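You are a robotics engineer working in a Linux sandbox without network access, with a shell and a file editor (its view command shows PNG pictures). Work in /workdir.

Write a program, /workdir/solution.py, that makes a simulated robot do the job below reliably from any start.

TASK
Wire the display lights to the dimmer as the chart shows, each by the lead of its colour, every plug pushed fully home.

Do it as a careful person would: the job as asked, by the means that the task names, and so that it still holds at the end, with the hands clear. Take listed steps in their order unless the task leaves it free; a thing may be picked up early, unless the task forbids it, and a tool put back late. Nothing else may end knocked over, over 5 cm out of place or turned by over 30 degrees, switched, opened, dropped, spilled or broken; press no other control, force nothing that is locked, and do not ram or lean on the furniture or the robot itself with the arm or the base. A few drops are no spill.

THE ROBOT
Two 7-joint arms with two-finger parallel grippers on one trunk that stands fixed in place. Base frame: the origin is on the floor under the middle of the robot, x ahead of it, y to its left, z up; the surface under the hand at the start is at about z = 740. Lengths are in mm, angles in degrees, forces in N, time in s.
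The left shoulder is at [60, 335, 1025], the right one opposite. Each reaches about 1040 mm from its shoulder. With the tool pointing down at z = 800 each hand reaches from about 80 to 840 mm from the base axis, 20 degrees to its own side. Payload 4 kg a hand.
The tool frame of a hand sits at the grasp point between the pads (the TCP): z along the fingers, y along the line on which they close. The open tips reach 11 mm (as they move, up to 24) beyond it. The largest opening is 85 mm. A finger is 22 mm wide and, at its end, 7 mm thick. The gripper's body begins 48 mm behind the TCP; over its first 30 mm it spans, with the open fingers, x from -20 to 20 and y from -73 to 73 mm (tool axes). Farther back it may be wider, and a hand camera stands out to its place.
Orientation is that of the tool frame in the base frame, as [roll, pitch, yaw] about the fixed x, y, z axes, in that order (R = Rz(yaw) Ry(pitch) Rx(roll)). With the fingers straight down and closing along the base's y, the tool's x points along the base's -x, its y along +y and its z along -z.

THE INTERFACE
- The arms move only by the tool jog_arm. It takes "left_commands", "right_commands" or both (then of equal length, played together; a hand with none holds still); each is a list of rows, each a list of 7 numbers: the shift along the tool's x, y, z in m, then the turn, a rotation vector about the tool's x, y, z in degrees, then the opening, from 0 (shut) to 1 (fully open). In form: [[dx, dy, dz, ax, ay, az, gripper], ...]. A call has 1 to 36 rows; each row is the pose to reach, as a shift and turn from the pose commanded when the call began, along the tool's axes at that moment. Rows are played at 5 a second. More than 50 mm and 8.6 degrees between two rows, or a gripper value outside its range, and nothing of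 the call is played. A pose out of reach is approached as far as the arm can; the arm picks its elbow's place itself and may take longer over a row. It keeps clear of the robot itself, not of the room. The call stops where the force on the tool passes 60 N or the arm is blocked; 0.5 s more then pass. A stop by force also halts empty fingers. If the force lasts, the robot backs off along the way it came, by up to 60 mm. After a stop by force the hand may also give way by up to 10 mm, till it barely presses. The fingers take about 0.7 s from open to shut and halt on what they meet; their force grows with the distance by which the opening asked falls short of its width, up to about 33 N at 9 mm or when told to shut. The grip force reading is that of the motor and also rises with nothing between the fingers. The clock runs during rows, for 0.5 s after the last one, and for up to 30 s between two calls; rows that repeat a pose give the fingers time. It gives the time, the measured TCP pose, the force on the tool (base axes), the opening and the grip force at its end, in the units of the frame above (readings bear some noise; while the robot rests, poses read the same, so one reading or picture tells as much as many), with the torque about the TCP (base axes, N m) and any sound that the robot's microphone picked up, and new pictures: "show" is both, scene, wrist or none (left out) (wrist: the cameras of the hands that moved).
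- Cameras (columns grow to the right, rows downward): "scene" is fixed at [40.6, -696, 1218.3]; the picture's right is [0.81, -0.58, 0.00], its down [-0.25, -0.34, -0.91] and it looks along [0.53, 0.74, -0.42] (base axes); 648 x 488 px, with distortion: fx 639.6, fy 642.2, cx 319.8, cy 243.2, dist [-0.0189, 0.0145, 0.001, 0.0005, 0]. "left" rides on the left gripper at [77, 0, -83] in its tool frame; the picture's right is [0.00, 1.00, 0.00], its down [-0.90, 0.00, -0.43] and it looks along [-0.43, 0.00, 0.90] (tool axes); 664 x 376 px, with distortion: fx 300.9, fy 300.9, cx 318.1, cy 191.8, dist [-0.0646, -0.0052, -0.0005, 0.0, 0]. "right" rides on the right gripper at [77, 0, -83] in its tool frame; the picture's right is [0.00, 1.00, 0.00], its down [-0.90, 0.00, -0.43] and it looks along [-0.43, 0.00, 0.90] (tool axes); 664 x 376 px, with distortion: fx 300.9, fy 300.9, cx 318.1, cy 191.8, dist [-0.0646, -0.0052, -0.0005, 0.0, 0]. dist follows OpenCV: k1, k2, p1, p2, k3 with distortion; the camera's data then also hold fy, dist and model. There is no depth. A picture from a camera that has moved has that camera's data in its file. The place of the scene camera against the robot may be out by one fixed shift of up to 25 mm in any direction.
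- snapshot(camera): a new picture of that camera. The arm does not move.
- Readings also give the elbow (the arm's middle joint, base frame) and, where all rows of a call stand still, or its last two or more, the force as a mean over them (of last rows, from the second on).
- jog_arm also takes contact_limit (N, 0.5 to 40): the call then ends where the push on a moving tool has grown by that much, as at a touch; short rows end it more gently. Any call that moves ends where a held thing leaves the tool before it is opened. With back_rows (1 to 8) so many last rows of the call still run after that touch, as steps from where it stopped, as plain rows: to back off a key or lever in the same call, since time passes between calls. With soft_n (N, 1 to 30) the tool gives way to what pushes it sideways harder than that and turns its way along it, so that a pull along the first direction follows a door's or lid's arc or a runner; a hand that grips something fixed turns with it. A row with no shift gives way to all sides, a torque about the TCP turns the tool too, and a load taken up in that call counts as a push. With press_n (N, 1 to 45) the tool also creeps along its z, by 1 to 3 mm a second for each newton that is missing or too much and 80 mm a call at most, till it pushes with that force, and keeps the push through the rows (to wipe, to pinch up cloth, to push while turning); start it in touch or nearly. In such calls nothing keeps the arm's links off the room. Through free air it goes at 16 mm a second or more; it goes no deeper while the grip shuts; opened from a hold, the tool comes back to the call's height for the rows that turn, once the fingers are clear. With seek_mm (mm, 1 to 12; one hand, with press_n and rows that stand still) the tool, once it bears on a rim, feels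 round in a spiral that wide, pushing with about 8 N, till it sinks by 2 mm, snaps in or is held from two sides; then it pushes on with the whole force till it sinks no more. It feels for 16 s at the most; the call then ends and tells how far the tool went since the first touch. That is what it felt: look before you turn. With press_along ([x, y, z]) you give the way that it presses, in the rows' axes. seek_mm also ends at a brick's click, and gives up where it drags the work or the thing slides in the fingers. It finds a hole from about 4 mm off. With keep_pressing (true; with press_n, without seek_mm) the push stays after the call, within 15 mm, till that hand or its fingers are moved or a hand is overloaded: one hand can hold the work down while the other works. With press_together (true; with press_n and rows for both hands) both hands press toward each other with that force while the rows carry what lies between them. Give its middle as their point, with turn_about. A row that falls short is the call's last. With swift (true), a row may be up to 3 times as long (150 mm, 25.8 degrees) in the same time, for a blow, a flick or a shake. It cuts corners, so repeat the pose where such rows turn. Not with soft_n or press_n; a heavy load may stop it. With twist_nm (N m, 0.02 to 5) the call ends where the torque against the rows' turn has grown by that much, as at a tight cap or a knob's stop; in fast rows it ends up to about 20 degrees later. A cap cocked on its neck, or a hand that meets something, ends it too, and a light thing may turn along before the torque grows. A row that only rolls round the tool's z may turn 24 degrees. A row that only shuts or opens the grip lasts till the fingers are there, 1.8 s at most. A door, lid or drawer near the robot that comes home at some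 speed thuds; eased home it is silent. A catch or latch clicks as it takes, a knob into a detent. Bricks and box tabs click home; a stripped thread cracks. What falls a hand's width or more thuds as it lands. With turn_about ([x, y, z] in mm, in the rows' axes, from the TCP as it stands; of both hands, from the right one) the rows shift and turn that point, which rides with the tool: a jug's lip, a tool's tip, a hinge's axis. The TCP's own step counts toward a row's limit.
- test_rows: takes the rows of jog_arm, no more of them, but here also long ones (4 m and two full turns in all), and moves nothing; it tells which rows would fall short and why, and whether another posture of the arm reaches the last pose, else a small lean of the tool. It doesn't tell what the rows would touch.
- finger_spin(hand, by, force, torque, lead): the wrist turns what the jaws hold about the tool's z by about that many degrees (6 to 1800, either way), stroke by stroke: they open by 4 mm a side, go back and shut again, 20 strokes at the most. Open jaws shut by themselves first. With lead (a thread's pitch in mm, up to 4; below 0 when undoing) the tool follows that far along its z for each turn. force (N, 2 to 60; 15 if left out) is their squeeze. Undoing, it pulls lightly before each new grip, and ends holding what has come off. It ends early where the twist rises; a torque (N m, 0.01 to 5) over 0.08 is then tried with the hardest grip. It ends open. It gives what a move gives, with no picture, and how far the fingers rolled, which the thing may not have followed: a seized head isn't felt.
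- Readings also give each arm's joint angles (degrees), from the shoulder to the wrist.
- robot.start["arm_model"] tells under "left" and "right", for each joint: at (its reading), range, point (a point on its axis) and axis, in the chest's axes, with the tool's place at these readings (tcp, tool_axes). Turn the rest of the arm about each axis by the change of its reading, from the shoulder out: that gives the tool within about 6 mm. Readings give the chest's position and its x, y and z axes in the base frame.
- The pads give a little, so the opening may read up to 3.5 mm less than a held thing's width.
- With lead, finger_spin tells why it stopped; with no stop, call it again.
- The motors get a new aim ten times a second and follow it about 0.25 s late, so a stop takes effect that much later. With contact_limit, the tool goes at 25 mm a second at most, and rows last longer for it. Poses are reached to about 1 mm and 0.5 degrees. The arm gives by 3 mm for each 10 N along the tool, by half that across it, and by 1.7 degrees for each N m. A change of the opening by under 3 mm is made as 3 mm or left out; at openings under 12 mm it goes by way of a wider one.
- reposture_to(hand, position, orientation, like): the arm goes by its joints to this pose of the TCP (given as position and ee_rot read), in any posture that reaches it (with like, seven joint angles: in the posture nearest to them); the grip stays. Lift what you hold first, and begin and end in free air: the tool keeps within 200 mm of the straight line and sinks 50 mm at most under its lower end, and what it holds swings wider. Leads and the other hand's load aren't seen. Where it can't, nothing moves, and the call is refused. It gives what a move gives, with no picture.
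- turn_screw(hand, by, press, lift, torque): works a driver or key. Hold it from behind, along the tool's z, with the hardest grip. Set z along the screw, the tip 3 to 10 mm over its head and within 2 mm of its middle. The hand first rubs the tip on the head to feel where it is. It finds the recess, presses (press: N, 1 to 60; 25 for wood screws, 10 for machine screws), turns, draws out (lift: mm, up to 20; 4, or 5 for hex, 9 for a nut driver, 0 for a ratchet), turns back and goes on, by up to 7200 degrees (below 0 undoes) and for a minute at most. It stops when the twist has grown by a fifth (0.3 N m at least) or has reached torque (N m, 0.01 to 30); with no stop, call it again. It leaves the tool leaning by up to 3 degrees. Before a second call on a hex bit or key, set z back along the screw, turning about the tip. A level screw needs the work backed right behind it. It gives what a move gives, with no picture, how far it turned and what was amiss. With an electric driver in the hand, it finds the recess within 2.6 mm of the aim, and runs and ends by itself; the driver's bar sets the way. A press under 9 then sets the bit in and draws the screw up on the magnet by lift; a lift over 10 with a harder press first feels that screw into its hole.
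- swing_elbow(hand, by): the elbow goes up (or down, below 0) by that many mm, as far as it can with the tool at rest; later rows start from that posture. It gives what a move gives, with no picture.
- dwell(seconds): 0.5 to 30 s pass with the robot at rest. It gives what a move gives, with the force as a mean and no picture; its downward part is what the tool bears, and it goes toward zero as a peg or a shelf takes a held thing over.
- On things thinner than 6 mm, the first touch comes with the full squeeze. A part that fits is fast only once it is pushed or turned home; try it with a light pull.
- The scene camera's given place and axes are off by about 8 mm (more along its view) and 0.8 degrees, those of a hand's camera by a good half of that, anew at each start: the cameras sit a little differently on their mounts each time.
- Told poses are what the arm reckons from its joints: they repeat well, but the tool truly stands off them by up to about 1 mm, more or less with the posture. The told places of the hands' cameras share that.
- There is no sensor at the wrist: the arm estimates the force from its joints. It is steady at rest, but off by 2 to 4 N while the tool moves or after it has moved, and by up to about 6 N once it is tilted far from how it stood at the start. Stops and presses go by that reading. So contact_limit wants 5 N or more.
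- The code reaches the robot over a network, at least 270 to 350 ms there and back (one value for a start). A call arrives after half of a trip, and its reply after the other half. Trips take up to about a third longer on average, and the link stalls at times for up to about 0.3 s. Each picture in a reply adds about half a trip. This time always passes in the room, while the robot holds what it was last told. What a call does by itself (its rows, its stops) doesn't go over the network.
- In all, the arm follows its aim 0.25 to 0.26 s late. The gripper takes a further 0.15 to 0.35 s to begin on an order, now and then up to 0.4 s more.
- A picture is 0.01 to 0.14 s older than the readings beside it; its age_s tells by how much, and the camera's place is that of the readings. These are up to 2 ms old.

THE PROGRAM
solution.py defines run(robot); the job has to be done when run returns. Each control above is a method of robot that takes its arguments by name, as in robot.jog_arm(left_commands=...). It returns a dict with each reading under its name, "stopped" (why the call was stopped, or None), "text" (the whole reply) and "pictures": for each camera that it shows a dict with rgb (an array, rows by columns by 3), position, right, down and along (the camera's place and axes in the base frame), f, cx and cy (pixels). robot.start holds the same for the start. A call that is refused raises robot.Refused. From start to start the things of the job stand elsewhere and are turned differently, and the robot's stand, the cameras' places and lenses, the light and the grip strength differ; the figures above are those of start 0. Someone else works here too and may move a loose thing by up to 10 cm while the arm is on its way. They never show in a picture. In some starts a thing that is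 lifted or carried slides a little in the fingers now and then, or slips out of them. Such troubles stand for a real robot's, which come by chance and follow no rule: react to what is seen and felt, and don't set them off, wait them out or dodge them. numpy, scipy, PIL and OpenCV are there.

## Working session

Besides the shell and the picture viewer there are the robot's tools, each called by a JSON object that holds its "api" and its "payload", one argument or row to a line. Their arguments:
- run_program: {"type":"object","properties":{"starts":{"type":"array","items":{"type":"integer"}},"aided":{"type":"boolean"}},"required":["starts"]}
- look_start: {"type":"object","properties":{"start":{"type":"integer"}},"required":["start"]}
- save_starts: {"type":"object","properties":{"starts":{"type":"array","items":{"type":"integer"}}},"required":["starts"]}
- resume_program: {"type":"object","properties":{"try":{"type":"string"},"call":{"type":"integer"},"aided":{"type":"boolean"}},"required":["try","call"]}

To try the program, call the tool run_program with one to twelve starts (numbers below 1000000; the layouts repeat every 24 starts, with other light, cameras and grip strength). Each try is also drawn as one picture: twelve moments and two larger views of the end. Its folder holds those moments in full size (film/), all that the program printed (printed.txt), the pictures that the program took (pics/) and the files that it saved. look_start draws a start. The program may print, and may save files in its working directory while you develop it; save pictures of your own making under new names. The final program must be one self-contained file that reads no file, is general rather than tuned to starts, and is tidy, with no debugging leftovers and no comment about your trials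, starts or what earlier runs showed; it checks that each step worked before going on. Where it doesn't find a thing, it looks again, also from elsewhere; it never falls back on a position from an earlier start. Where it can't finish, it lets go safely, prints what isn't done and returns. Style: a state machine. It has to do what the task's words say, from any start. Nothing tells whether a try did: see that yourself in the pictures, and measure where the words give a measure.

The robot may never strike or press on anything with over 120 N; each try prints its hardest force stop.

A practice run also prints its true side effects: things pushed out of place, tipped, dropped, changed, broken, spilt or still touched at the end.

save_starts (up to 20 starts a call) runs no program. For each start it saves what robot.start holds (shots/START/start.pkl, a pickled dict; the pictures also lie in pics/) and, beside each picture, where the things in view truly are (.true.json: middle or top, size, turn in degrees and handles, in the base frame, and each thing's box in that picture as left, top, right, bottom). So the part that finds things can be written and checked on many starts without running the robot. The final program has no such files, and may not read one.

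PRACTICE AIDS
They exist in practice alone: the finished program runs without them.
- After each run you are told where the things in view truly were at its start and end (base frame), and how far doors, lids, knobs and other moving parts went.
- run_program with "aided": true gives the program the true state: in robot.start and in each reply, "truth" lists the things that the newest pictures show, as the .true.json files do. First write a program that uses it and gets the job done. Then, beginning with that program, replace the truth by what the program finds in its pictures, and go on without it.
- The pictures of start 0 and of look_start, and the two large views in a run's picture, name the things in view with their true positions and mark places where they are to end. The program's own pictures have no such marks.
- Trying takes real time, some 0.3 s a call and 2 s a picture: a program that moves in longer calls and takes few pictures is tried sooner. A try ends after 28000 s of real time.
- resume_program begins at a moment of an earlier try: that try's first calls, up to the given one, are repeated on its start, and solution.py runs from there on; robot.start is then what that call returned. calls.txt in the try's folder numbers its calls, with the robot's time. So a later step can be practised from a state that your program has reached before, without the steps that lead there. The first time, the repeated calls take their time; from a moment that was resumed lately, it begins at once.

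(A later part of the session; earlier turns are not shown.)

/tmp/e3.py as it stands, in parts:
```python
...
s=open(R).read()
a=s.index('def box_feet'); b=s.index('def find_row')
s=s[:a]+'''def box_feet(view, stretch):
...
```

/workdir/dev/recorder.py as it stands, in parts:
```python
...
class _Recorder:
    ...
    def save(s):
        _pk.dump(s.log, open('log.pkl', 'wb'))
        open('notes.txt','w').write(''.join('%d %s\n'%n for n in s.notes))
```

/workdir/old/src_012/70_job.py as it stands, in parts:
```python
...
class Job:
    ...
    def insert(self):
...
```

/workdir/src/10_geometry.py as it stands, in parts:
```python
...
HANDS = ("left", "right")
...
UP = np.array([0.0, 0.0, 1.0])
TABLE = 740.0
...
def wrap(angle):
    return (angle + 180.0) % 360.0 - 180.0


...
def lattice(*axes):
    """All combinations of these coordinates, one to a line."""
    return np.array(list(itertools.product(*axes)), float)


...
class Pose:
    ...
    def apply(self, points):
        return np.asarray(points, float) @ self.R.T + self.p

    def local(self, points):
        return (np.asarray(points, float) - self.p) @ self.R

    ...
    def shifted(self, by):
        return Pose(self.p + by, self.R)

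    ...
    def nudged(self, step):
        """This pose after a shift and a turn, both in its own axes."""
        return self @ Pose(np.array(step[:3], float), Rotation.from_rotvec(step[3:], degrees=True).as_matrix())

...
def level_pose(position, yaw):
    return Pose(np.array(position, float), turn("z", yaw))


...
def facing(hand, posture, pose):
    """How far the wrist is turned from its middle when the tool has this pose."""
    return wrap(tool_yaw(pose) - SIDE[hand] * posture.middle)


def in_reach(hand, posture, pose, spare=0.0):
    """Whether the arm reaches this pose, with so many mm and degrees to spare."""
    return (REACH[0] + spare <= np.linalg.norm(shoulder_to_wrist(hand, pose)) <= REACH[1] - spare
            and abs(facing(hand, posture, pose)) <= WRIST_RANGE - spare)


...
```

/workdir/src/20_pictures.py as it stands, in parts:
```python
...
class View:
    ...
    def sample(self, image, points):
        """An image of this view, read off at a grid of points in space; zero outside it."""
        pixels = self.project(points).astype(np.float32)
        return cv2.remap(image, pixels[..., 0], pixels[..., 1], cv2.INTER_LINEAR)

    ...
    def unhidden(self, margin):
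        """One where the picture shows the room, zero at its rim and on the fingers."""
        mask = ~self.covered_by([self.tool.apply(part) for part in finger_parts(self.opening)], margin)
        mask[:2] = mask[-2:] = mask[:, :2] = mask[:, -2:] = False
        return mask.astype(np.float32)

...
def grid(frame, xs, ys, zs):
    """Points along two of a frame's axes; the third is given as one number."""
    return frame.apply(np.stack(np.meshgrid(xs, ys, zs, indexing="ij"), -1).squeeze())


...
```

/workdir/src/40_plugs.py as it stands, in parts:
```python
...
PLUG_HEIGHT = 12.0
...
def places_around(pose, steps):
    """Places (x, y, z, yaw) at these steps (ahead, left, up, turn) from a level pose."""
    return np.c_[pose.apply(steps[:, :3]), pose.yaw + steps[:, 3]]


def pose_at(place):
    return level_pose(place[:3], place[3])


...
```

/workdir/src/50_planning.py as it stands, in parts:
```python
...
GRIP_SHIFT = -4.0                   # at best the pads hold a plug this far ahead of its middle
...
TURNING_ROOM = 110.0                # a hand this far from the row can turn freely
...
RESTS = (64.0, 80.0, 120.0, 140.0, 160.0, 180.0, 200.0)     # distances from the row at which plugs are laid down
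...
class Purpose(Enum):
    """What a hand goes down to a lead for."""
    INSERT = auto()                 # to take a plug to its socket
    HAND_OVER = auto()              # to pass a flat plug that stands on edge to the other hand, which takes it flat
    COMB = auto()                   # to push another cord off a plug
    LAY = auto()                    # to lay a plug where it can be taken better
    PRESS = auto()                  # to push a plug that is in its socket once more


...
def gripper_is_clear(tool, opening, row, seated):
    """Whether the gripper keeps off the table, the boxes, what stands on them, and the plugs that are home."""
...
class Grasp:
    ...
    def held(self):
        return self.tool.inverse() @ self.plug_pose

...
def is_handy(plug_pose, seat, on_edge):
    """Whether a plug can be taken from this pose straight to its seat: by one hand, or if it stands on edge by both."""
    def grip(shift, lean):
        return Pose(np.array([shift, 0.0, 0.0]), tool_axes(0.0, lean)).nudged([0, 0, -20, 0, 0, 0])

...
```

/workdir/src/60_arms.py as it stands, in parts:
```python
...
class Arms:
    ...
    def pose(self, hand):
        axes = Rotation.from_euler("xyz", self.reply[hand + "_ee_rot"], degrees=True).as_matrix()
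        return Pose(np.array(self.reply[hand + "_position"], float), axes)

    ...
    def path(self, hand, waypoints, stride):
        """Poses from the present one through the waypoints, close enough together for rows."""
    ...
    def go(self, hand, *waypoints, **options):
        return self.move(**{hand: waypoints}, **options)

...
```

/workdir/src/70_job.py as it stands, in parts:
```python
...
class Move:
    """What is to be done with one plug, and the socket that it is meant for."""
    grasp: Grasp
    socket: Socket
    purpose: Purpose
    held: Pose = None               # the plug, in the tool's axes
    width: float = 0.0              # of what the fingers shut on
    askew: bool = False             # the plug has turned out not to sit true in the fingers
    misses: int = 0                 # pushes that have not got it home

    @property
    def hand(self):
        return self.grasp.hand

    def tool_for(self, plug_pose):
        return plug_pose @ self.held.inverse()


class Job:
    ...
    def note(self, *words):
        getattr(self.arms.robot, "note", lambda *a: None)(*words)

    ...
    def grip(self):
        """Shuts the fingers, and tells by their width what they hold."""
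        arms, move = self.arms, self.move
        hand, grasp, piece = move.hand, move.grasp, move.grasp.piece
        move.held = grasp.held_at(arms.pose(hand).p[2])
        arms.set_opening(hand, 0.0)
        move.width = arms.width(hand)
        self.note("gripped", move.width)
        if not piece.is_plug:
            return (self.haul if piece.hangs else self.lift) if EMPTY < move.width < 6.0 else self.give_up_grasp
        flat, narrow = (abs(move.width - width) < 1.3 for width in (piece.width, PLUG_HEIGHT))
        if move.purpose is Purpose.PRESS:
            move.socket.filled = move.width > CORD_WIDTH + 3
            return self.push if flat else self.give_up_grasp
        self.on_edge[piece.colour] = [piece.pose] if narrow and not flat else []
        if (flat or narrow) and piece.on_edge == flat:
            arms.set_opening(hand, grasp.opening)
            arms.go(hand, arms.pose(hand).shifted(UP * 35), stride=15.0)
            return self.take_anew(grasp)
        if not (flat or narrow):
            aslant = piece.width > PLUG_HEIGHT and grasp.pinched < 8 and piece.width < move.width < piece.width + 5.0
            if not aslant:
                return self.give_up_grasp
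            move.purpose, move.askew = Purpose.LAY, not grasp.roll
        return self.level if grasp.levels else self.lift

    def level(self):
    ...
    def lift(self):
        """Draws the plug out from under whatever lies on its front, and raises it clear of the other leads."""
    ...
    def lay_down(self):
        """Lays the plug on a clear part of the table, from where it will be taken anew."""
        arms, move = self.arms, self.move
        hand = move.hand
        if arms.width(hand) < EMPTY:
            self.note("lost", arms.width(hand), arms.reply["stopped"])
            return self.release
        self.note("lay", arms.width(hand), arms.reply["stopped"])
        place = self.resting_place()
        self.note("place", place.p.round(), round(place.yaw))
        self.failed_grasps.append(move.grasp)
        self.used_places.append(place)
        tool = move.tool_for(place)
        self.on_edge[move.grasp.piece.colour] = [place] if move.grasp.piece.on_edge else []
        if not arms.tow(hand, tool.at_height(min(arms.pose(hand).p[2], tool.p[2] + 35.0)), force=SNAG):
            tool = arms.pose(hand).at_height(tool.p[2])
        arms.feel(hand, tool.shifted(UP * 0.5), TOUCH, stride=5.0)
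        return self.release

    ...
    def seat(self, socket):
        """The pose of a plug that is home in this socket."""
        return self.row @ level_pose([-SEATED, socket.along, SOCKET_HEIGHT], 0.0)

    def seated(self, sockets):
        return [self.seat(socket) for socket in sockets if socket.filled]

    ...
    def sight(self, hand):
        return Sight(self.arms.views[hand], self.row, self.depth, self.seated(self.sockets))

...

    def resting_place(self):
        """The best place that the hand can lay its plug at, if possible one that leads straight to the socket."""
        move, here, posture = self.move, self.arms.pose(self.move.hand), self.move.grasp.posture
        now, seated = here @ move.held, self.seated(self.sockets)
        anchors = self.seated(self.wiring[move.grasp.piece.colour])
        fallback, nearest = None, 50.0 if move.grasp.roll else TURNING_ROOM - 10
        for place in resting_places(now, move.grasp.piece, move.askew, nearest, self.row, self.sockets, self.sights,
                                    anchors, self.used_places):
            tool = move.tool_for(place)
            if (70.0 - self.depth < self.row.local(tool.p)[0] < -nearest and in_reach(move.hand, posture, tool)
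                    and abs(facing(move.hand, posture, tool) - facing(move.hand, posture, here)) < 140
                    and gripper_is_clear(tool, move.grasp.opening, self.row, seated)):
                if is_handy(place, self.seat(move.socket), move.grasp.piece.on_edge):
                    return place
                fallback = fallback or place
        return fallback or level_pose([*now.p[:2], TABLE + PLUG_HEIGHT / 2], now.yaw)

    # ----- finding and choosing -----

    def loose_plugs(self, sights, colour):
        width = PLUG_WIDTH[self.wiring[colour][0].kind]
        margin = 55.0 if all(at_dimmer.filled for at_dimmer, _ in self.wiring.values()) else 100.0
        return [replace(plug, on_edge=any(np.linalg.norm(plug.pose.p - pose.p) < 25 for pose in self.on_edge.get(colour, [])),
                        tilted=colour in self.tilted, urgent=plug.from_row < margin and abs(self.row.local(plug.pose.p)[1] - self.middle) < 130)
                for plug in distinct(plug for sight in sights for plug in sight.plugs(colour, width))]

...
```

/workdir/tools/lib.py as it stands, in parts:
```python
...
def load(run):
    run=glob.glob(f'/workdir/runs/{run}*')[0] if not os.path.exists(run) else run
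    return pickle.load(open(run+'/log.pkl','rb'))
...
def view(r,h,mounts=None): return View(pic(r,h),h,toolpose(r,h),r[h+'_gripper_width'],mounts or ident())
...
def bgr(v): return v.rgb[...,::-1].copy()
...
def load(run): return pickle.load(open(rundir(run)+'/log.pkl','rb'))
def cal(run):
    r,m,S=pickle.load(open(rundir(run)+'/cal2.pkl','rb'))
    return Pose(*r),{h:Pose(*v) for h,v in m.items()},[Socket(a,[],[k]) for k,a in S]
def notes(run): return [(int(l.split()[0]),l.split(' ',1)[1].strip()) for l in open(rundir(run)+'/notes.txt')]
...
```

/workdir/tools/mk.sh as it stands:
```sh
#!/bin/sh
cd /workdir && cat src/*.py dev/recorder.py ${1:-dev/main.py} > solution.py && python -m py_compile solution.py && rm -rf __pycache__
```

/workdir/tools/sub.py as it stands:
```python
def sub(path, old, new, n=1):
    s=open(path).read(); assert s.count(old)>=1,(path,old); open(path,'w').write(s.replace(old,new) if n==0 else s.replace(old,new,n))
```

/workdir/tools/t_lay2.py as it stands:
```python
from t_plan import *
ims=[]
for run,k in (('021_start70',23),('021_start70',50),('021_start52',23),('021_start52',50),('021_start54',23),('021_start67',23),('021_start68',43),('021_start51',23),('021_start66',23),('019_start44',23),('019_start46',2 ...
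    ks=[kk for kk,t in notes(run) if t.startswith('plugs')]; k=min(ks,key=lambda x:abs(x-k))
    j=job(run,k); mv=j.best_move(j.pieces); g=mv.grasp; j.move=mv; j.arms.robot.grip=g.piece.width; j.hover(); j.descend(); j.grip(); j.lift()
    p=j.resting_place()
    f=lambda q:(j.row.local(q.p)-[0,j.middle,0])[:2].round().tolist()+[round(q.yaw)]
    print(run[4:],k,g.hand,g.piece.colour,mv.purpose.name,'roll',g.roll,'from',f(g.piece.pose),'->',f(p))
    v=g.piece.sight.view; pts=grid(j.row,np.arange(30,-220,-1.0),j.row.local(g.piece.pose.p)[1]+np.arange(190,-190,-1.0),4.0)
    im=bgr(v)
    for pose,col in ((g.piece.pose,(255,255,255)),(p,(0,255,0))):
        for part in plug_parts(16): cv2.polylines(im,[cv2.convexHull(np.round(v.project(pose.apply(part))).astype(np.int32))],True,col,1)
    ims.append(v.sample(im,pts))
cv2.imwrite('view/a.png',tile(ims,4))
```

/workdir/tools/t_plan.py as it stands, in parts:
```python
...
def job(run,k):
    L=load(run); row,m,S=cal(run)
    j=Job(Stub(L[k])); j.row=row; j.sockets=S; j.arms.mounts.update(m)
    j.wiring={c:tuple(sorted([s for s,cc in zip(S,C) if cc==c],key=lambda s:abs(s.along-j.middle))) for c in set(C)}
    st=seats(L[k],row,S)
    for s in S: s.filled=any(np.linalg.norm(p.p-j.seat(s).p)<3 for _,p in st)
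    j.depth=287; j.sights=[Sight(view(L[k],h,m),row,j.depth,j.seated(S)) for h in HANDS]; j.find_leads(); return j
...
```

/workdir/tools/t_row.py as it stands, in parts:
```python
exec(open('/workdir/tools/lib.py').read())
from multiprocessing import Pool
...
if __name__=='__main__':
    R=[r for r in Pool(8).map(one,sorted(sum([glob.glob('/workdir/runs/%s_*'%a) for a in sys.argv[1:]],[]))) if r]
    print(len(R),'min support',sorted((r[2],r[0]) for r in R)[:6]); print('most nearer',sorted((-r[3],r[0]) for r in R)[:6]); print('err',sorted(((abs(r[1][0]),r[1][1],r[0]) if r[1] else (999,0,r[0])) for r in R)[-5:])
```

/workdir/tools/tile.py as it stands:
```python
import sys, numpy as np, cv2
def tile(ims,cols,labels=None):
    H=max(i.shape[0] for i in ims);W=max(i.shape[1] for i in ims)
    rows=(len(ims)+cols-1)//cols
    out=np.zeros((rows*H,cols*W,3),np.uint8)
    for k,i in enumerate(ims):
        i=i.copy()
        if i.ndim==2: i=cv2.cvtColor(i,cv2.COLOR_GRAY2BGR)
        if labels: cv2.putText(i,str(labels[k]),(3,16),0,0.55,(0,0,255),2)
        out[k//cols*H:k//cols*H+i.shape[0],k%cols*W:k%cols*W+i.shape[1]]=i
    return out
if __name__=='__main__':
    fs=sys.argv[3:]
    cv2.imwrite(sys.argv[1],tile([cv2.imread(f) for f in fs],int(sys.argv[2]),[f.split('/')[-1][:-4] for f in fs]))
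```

```bash
cd /workdir && cat > tools/t_seq.py <<'EOF'
exec(open('/workdir/tools/lib.py').read())
for d in sorted(sum([glob.glob('/workdir/runs/%s_*'%a) for a in sys.argv[1:]],[])):
    run=os.path.basename(d); N=notes(run); seq={}; col=None
    for k,t in N:
        w=t.split()
        if w[0]=='move': col=w[2]
        if w[0]=='grip':
            roll=float(w[w.index('roll')+1]); arc=float(w[2]); pur=w[w.index('for')+1]
            seq.setdefault(col if pur!='PRESS' else 'press',[]).append('R' if roll else 'c' if arc else {'INSERT':'I','LAY':'L','COMB':'o','HAND_OVER':'H','PRESS':'P'}[pur])
        if t in('STATE withdraw',): seq[col].append('!')
        if t in('STATE realign',): seq[col].append('~')
        if t in('STATE give_up_grasp',): seq.setdefault(col,[]).append('x')
        if t=='STATE lay_down' and seq[col][-1] in 'IH': seq[col].append('v')
    print(run,' '.join('%s:%-10s'%(c[:3],''.join(s)) for c,s in sorted(seq.items())))
EOF
python tools/t_seq.py 019 021
```

```text
019_start28 bla:II         blu:RIoxoxoxLI pre:PP         red:IcLoLI     yel:RIoLI     
019_start29 bla:II         blu:IcI        red:oII        yel:II        
019_start30 bla:II         blu:II         pre:PP         red:II         yel:RII       
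019_start31 bla:II         blu:cII        pre:P          red:II         yel:II        
019_start34 bla:II         blu:II         pre:PPP        red:IxcII      yel:ILcI      
019_start35 bla:II         blu:II         red:II         yel:IcxccI    
019_start36 bla:II         blu:II         red:IIxIxcI    yel:ILI       
019_start37 bla:II         blu:II         pre:PP         red:LxLIcI     yel:II        
019_start38 bla:II         blu:IcI        red:II         yel:II        
019_start41 bla:II         blu:II         pre:PPP        red:cII        yel:IcIvoIvccI
019_start44 bla:oLII       blu:RIoI       pre:PP         red:II         yel:IocxcIxcccccxcI
019_start46 bla:oII        blu:RII        red:II         yel:RII!IvI!cI!I
021_start48 bla:II         blu:II         red:II         yel:IooI      
021_start50 bla:II         blu:IccI       pre:PPPPP      red:oIIx       yel:IIvLI~    
021_start51 bla:II         blu:II         red:cII        yel:RIoLI     
021_start52 bla:II         blu:RIcI       red:II         yel:RIILLI    
021_start54 bla:II         blu:I~~!II     pre:PP         red:ILLI       yel:RIccI     
021_start57 bla:II         blu:II         pre:PP         red:II         yel:I~~!oII~~!I
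021_start63 bla:II         blu:II         red:oIIxoI     yel:RIIH      
021_start66 bla:II         blu:RII        red:II         yel:II        
021_start67 bla:I          blu:RI~~!I~~!I~~!I~~!I~~!I~~!I~~!I~~!I~~!ILI red:I          yel:LI        
021_start68 bla:LxII       blu:RIcxIvI    pre:PP         red:II         yel:I~~I      
021_start69 
021_start70 bla:II         blu:RIcI       pre:PP         red:II         yel:RIIxcI~~!LI~~!ILcIH~~!I
```

```bash
cd /workdir && cat tools/t_surv.py; for r in 021_start52 021_start63 021_start70 019_start46; do echo $r; grep -E "^[0-9]+ (move .* yellow|gripped|lay|place|lost)" runs/$r*/notes.txt | grep -A3 "move .* yellow" | grep -E "yellow|lay|lost|place" | cut -c1-120 | awk '!s[$2 $3 $4 $NF $(NF-1) int($1/6)]++' | head -14; done
```

```text
# top-down mosaics of the surveys: t_surv.py RUN [first [last]]
from lib import *
run=sys.argv[1]; L=load(run); N=notes(run); row,m,S=cal(run)
ks=[k for k,t in N if t.startswith('plugs')]
a=int(sys.argv[2]) if len(sys.argv)>2 else 0; b=int(sys.argv[3]) if len(sys.argv)>3 else 9999
ks=[k for k in ks if a<=k<=b][:15]
mid=np.mean([s.along for s in S]); ims=[]
for k in ks:
    pts=grid(row,np.arange(40,-340,-1.6),mid+np.arange(430,-430,-1.6),4.0)
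    vs=[view(L[k],h,m) for h in HANDS]
    I=[v.sample(bgr(v),pts) for v in vs]; W=[v.sample(v.unhidden(3),pts) for v in vs]
    left=(row.local(pts)[...,1]>mid)
    use=np.where(left,(W[0]>0.5)|(W[1]<0.5),(W[0]>0.5)&(W[1]<0.5))
    im=np.where(use[...,None],I[0],I[1]).copy()
    mv=[t for kk,t in N if kk==k and t.startswith('move')]
    cv2.putText(im,'%d %s'%(k,' '.join(mv[0].split()[1:3]+mv[0].split()[-2:]) if mv else ''),(4,232),0,0.5,(0,255,0),1,cv2.LINE_AA)
    ims.append(im)
cv2.imwrite('view/a.png',tile(ims,3))
021_start52
50 move left yellow [622.  37.] -72 arc 0.0 shift -4.0 lean 0.0 roll 15.0 I about 0.0 pin 0 trod 0 for LAY -20
56 lay 16.8 None
56 place [520.  69. 746.] -70
64 move left yellow [530.  54.] -111 arc 0.0 shift -4.0 lean 0.0 roll 0.0 I about 0.0 pin 0 trod 3 for INSERT -20
77 move right yellow [578.  11.] -28 arc 0.0 shift -4.0 lean 0.0 roll 0.0 I about 0.0 pin 0 trod 0 for INSERT -320
84 move right yellow [577.   7.] -29 arc 0.0 shift -4.0 lean 0.0 roll 0.0 I about 0.0 pin 0 trod 0 for INSERT -320
89 lay 12.0 None
89 place [540. 109. 746.] -26
97 move left yellow [546. 108.] 13 arc 0.0 shift 16.0 lean 0.0 roll 0.0 I about 0.0 pin 0 trod 0 for LAY -320
103 lay 12.0 None
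103 place [520. 149. 746.] 17
172 move left yellow [557. 197.] 96 arc 0.0 shift -37.0 lean 0.0 roll 0.0 I about 0.0 pin 0 trod 0 for COMB -320
174 move right yellow [557. 197.] 96 arc 0.0 shift -9.0 lean 10.0 roll 0.0 I about 0.0 pin 0 trod 4 for INSERT -320
021_start63
23 move left yellow [569.  80.] -112 arc 0.0 shift -4.0 lean 0.0 roll 15.0 I about 0.0 pin 0 trod 0 for LAY -20
29 lay 16.8 None
29 place [489. 129. 746.] -109
37 move left yellow [520.  97.] -112 arc 0.0 shift -4.0 lean 0.0 roll 0.0 I about 0.0 pin 0 trod 0 for INSERT -20
121 move right yellow [430.  52.] -127 arc 0.0 shift -4.0 lean 0.0 roll 0.0 O about 0.0 pin 0 trod 0 for INSERT -320
130 move right yellow [432.  51.] -120 arc 0.0 shift -4.0 lean 0.0 roll 0.0 O about 0.0 pin 0 trod 0 for INSERT -320
131 move left yellow [432.  51.] -119 arc 0.0 shift 16.0 lean -15.0 roll 0.0 I about 0.0 pin 0 trod 0 for HAND_OVER -320
021_start70
50 move left yellow [582.  33.] -121 arc 0.0 shift 4.0 lean -15.0 roll 15.0 I about 0.0 pin 0 trod 0 for LAY -20
57 lay 16.8 None
57 place [490.   8. 746.] -122
65 move left yellow [488.   6.] -127 arc 0.0 shift -4.0 lean 0.0 roll 0.0 I about 0.0 pin 0 trod 0 for INSERT -20
79 move right yellow [523. -40.] -84 arc 0.0 shift -4.0 lean 0.0 roll 0.0 I about 0.0 pin 0 trod 0 for INSERT -321
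91 move left yellow [523.  -7.] -87 arc 36.0 shift 0.0 lean 0.0 roll 0.0 I about 0.0 pin 0 trod 0 for LAY -321
98 lay 3.2 None
98 place [469. -32. 746.] -37
107 move right yellow [526. -40.] -75 arc 0.0 shift -4.0 lean 0.0 roll 0.0 I about 0.0 pin 0 trod 21 for INSERT -321
129 lay 16.0 None
129 place [ 489. -412.  746.] -75
196 move right yellow [ 531. -370.] -90 arc 0.0 shift -4.0 lean 0.0 roll 0.0 I about 0.0 pin 0 trod 0 for INSERT -321
198 move right yellow [ 527. -363.] 102 arc 0.0 shift -4.0 lean 0.0 roll 0.0 I about 0.0 pin 0 trod 0 for INSERT -321
204 lay 16.0 None
019_start46
50 move left yellow [580.  36.] -121 arc 0.0 shift -4.0 lean -15.0 roll 15.0 I about 0.0 pin 0 trod 0 for LAY -20
57 lay 16.7 None
57 place [489.  49. 746.] -97
65 move left yellow [535.  62.] -122 arc 0.0 shift -4.0 lean 0.0 roll 0.0 I about 0.0 pin 0 trod 106 for INSERT -20
147 move right yellow [ 513. -156.] -117 arc 0.0 shift -4.0 lean 0.0 roll 0.0 O about 0.0 pin 0 trod 0 for INSERT -321
165 lay 16.0 None
165 place [ 489. -411.  746.] -75
175 move right yellow [ 506. -376.] -121 arc 0.0 shift -4.0 lean 0.0 roll 0.0 O about 0.0 pin 0 trod 0 for INSERT -321
183 lay 20.1 None
183 place [ 449. -411.  746.] -91
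209 move right yellow [ 456. -384.] -119 arc 0.0 shift -4.0 lean 0.0 roll 0.0 O about 0.0 pin 0 trod 0 for INSERT -321
228 lay 16.0 None
228 place [ 409. -411.  746.] -100
238 move right yellow [ 472. -343.] -101 arc 48.0 shift 0.0 lean 0.0 roll 0.0 I about 0.0 pin 0 trod 0 for LAY -321
```

```bash
cd /workdir && python - <<'EOF'
import sys; sys.path.insert(0,'tools')
from lib import *
ims=[]
for run,ks in (('021_start52',(50,64,77,97)),('021_start63',(23,37,50,121)),('021_start70',(50,65,79,107)),('019_start46',(50,65,79,147))):
    L=load(run); N=notes(run); row,m,S=cal(run); sv=[k for k,t in N if t.startswith('plugs')]; mid=np.mean([s.along for s in S])
    for k in ks:
        k=min(sv,key=lambda x:abs(x-k))
        pts=grid(row,np.arange(30,-300,-1.5),mid+np.arange(400,-200,-1.5),4.0)
        vs=[view(L[k],h,m) for h in HANDS]
        I=[v.sample(bgr(v),pts) for v in vs]; W=[v.sample(v.unhidden(3),pts) for v in vs]
        left=(row.local(pts)[...,1]>mid)
        use=np.where(left,(W[0]>0.5)|(W[1]<0.5),(W[0]>0.5)&(W[1]<0.5))
        im=np.where(use[...,None],I[0],I[1]).copy(); cv2.putText(im,'%s %d'%(run[-2:],k),(4,212),0,0.5,(0,255,0),1,cv2.LINE_AA); ims.append(im)
cv2.imwrite('view/a.png',tile(ims,4))
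EOF
```

```text
(no output)
```

View /workdir/view/a.png

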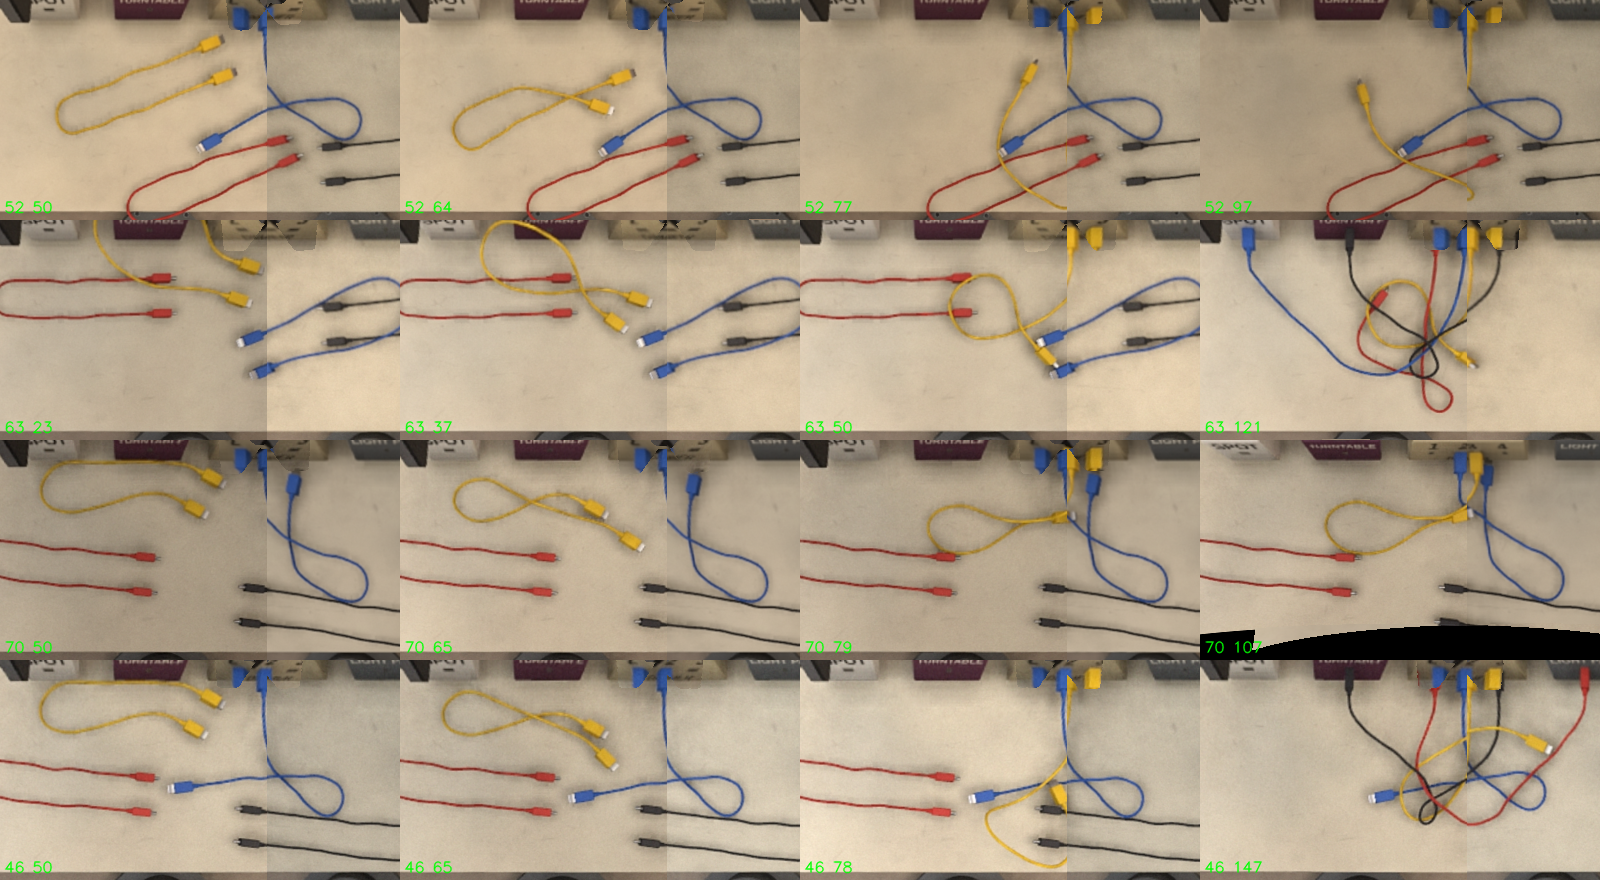

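```bash
cd /workdir && diff old/src_021/50_planning.py src/50_planning.py | head -60; diff old/src_021/70_job.py src/70_job.py | grep -n -A6 -B6 nearest | head -50
```

```text
10a11
> RESTS = (64.0, 80.0, 120.0, 140.0, 160.0, 180.0, 200.0)     # distances from the row at which plugs are laid down
60a62,66
>     @property
>     def levels(self):
>         """Whether the plug is taken high, so that it can be pressed level on the table."""
>         return self.piece.is_plug and self.piece.tilted and not (self.lean or self.roll or self.stroke)
> 
86c92
<         clearance = 0.5 if self.roll else 4.5 if self.piece.is_plug and self.trodden > 8 else 1.3
---
>         clearance = 0.5 if self.roll else 4.5 if self.levels or self.piece.is_plug and self.trodden > 8 else 1.3
109a116,119
>     def held_at(self, height):
>         """The plug in the tool's axes, if it lies on the table and the tool has come down to this height."""
>         return self.tool.at_height(height).inverse() @ self.plug_pose
> 
180c190
< def resting_places(now, piece, straighten, row, sockets, sights, anchors, used):
---
> def resting_places(now, piece, straighten, nearest, row, sockets, sights, anchors, used):
187c197
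<     steps = lattice(np.arange(-200.0, -119.0, 20.0), np.arange(sockets[-1].along - 60, sockets[0].along + 61, 20.0),
---
>     steps = lattice([-back for back in RESTS if back >= nearest], np.arange(sockets[-1].along - 60, sockets[0].along + 61, 20.0),
46->         self.move.askew = self.move.grasp.piece.tilted
47->         self.tilted.add(self.move.grasp.piece.colour)
48-524,525c538,539
49-<         fallback = None
50-<         for place in resting_places(now, move.grasp.piece, move.askew, self.row, self.sockets, self.sights,
51----
52:>         fallback, nearest = None, 50.0 if move.grasp.roll else TURNING_ROOM - 10
53:>         for place in resting_places(now, move.grasp.piece, move.askew, nearest, self.row, self.sockets, self.sights,
54-528c542
55-<             if (70.0 - self.depth < self.row.local(tool.p)[0] < 10 - TURNING_ROOM and in_reach(move.hand, posture, tool)
56----
57:>             if (70.0 - self.depth < self.row.local(tool.p)[0] < -nearest and in_reach(move.hand, posture, tool)
58-542c556
59-<                         urgent=plug.from_row < margin and abs(self.row.local(plug.pose.p)[1] - self.middle) < 130)
60----
61->                         tilted=colour in self.tilted, urgent=plug.from_row < margin and abs(self.row.local(plug.pose.p)[1] - self.middle) < 130)
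```

```bash
cd /workdir && python - <<'EOF'
exec(open('tools/sub.py').read())
P='src/50_planning.py'; J='src/70_job.py'
sub(P,"RESTS = (64.0, 80.0, 120.0, 140.0, 160.0, 180.0, 200.0)     # distances from the row at which plugs are laid down\n","")
sub(P,"def resting_places(now, piece, straighten, nearest, row,","def resting_places(now, piece, straighten, row,")
sub(P,"lattice([-back for back in RESTS if back >= nearest], np.arange","lattice(np.arange(-200.0, -119.0, 20.0), np.arange")
sub(P,'''def resting_places(''','''def places_beside(plug, sights):
    """Clear poses next to a plug, just far enough from the row for the upright gripper, the best first."""
    row = plug.sight.row
    steps = lattice((-62.0, -68.0), row.local(plug.pose.p)[1] + np.arange(-60.0, 61.0, 10.0), (PLUG_HEIGHT / 2,),
                    (np.clip(wrap(plug.pose.yaw - row.yaw), -100.0, 100.0),))
    places = [pose_at(place) for place in places_around(row, steps)]
    costs = [max(Grasp("left", replace(plug, pose=place, sight=sight), GRIP_SHIFT).awkwardness for sight in sights)
             + np.linalg.norm(place.p - plug.pose.p) / 100 for place in places]
    return [places[k] for k in np.argsort(costs) if costs[k] < 3.0]


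def resting_places(''')
sub(J,'''    misses: int = 0                 # pushes that have not got it home
''','''    misses: int = 0                 # pushes that have not got it home
    place: Pose = None              # at which the plug is to be laid down
''')
sub(J,'''        return self.level if grasp.levels else self.lift
''','''        return self.level if grasp.levels else self.ease_off if grasp.roll else self.lift

    def ease_off(self):
        """Moves a plug off the row, but not past its lead's other plug: crossed ends would twist the lead."""
        arms, move = self.arms, self.move
        move.place = next(filter(self.has_room, places_beside(move.grasp.piece, self.sights)), None)
        if move.place is None or move.grasp.piece.from_row > 56.0 or abs(wrap(move.place.yaw - move.grasp.piece.pose.yaw)) > 35:
            move.place = None
            return self.lift
        arms.go(move.hand, arms.pose(move.hand).shifted(UP * 15), stride=8.0)
        return self.lay_down
''')
sub(J,"        place = self.resting_place()\n","        place = move.place or self.resting_place()\n")
old=open(J).read(); a=old.index("    def resting_place(self):"); b=old.index("    # ----- finding and choosing -----")
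new='''    def has_room(self, place):
        """Whether the hand can lay its plug at this place."""
        hand, grasp, tool = self.move.hand, self.move.grasp, self.move.tool_for(place)
        swing = facing(hand, grasp.posture, tool) - facing(hand, grasp.posture, self.arms.pose(hand))
        return (in_reach(hand, grasp.posture, tool) and abs(swing) < 140
                and gripper_is_clear(tool, grasp.opening, self.row, self.seated(self.sockets)))

    def resting_place(self):
        """The best place that the hand can lay its plug at, if possible one that leads straight to the socket."""
        move, piece = self.move, self.move.grasp.piece
        now, anchors = self.arms.pose(move.hand) @ move.held, self.seated(self.wiring[piece.colour])
        fallback = None
        for place in resting_places(now, piece, move.askew, self.row, self.sockets, self.sights, anchors, self.used_places):
            if 70.0 - self.depth < self.row.local(move.tool_for(place).p)[0] < 10 - TURNING_ROOM and self.has_room(place):
                if is_handy(place, self.seat(move.socket), piece.on_edge):
                    return place
                fallback = fallback or place
        return fallback or level_pose([*now.p[:2], TABLE + PLUG_HEIGHT / 2], now.yaw)

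'''
open(J,'w').write(old[:a]+new+old[b:])
# simpler: the conditions go into places_beside
sub(J,'''        if move.place is None or move.grasp.piece.from_row > 56.0 or abs(wrap(move.place.yaw - move.grasp.piece.pose.yaw)) > 35:
            move.place = None
            return self.lift
''','''        if move.place is None:
            return self.lift
''')
sub(P,'''    row = plug.sight.row
    steps = lattice((-62.0, -68.0), row.local(plug.pose.p)[1] + np.arange(-60.0, 61.0, 10.0), (PLUG_HEIGHT / 2,),
                    (np.clip(wrap(plug.pose.yaw - row.yaw), -100.0, 100.0),))
''','''    row = plug.sight.row
    yaw = wrap(plug.pose.yaw - row.yaw)
    if plug.from_row > 58.0 or abs(yaw) > 135.0:
        return []
    steps = lattice((-62.0, -68.0), row.local(plug.pose.p)[1] + np.arange(-60.0, 61.0, 10.0), (PLUG_HEIGHT / 2,),
                    (np.clip(yaw, -100.0, 100.0),))
''')
s=open('tools/t_lay2.py').read().replace("j.grip(); j.lift()\n    p=j.resting_place()","j.grip()(); p=j.move.place or j.resting_place()")
open('tools/t_lay2.py','w').write(s)
EOF
python tools/t_lay2.py
```

```text
start70 23 left blue LAY roll -15.0 from [-34.0, -115.0, 74] -> [-62.0, -155.0, 74]
start70 50 left yellow LAY roll 15.0 from [-28.0, 85.0, -121] -> [-68.0, 75.0, -100]
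start52 23 left blue LAY roll -15.0 from [-34.0, 6.0, 97] -> [-62.0, 46.0, 97]
start52 50 left yellow LAY roll 15.0 from [-37.0, 88.0, -72] -> [-62.0, 118.0, -72]
start54 23 left yellow LAY roll 15.0 from [-45.0, 40.0, -106] -> [-68.0, 10.0, -100]
start67 23 right blue LAY roll -15.0 from [-40.0, -23.0, 116] -> [-68.0, 7.0, 100]
start68 43 left blue LAY roll -15.0 from [-36.0, -118.0, 84] -> [-62.0, -68.0, 84]
start51 23 left yellow LAY roll 15.0 from [-45.0, 77.0, -103] -> [-68.0, 47.0, -100]
start66 23 right black INSERT roll 0.0 from [-83.0, -58.0, 98] -> [-160.0, -120.0, 98]
start44 23 left yellow INSERT roll 0.0 from [-67.0, 41.0, -90] -> [-160.0, 80.0, -90]
start46 23 left blue LAY roll -15.0 from [-35.0, -112.0, 73] -> [-62.0, -152.0, 73]
start28 23 left blue LAY roll -15.0 from [-34.0, 5.0, 96] -> [-62.0, 45.0, 96]
```

View /workdir/view/a.png

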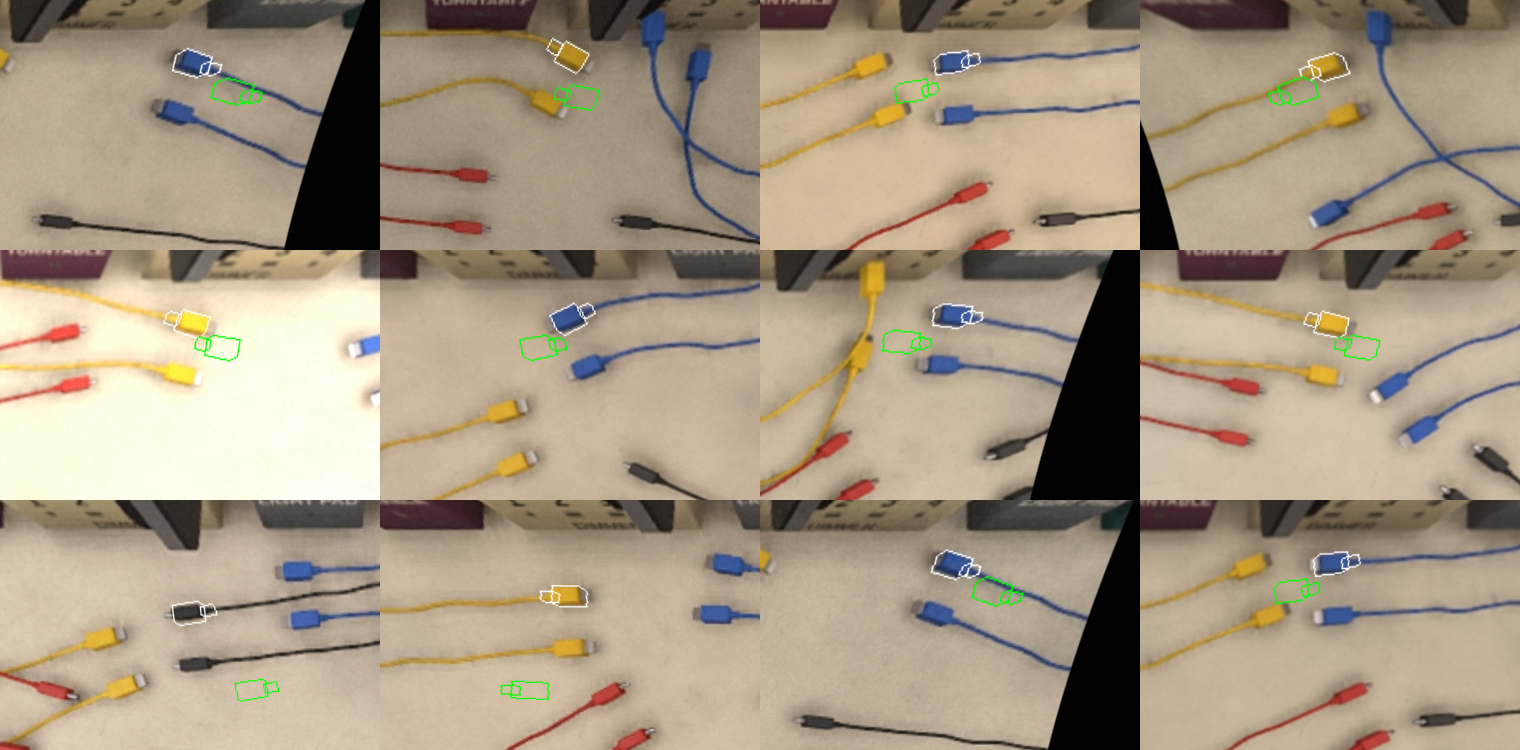

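```bash
cd /workdir && python - <<'EOF'
exec(open('tools/sub.py').read())
P='src/50_planning.py'
sub(P,"np.linalg.norm(place.p - plug.pose.p) / 100 for place in places]","np.linalg.norm(place.p - plug.pose.apply([45.0, 0.0, 0.0])) / 100 for place in places]")
EOF
python tools/t_lay2.py; cat > dev/t_level.py <<'EOF'


class DevJob(Job):
    FAKE=[-14,-9,24,-12,-16,22]
    def survey(self):
        if self.arms.reply['time']>400: return self.finish
        return super().survey()
    def grip(self):
        nxt=super().grip()
        self.true_held=self.move.held
        if self.move.purpose is Purpose.INSERT and nxt==self.lift and self.tries['fake']<2 and not self.move.grasp.piece.tilted and self.tries['align']>=2:
            k=int(abs(self.row.p[0]))+self.tries['fake']; self.tries['fake']+=1
            a=self.FAKE[k%len(self.FAKE)]
            self.move.held=self.move.held.nudged([13.5,0,-6,0,-a,0]).nudged([-13.5,0,6,0,0,0])
            self.note('FAKE',a)
        return nxt
    def level(self):
        nxt=super().level(); self.true_held=self.move.held; return nxt
    def lay_down(self):
        if self.move.purpose is Purpose.INSERT: self.move.held=self.true_held
        return super().lay_down()
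def run(robot):
    robot=_Recorder(robot); job=DevJob(robot)
    try: job.run()
    finally:
        for k,t in robot.notes:
            if t.split()[0] in ('FAKE','levelled'): print(k,t[:75])
        robot.save(); _pk.dump(((job.row.p,job.row.R) if job.row else None,{h:(m.p,m.R) for h,m in job.arms.mounts.items()},[(s.kind,s.along) for s in job.sockets]),open('cal2.pkl','wb'))
EOF
tools/mk.sh dev/t_level.py
```

```text
start70 23 left blue LAY roll -15.0 from [-34.0, -115.0, 74] -> [-62.0, -65.0, 74]
start70 50 left yellow LAY roll 15.0 from [-28.0, 85.0, -121] -> [-62.0, 55.0, -100]
start52 23 left blue LAY roll -15.0 from [-34.0, 6.0, 97] -> [-62.0, 46.0, 97]
start52 50 left yellow LAY roll 15.0 from [-37.0, 88.0, -72] -> [-68.0, 38.0, -72]
start54 23 left yellow LAY roll 15.0 from [-45.0, 40.0, -106] -> [-62.0, 0.0, -100]
start67 23 right blue LAY roll -15.0 from [-40.0, -23.0, 116] -> [-62.0, 17.0, 100]
start68 43 left blue LAY roll -15.0 from [-36.0, -118.0, 84] -> [-62.0, -68.0, 84]
start51 23 left yellow LAY roll 15.0 from [-45.0, 77.0, -103] -> [-62.0, 37.0, -100]
start66 23 right black INSERT roll 0.0 from [-83.0, -58.0, 98] -> [-160.0, -120.0, 98]
start44 23 left yellow INSERT roll 0.0 from [-67.0, 41.0, -90] -> [-160.0, 80.0, -90]
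start46 23 left blue LAY roll -15.0 from [-35.0, -112.0, 73] -> [-62.0, -62.0, 73]
start28 23 left blue LAY roll -15.0 from [-34.0, 5.0, 96] -> [-62.0, 45.0, 96]
```

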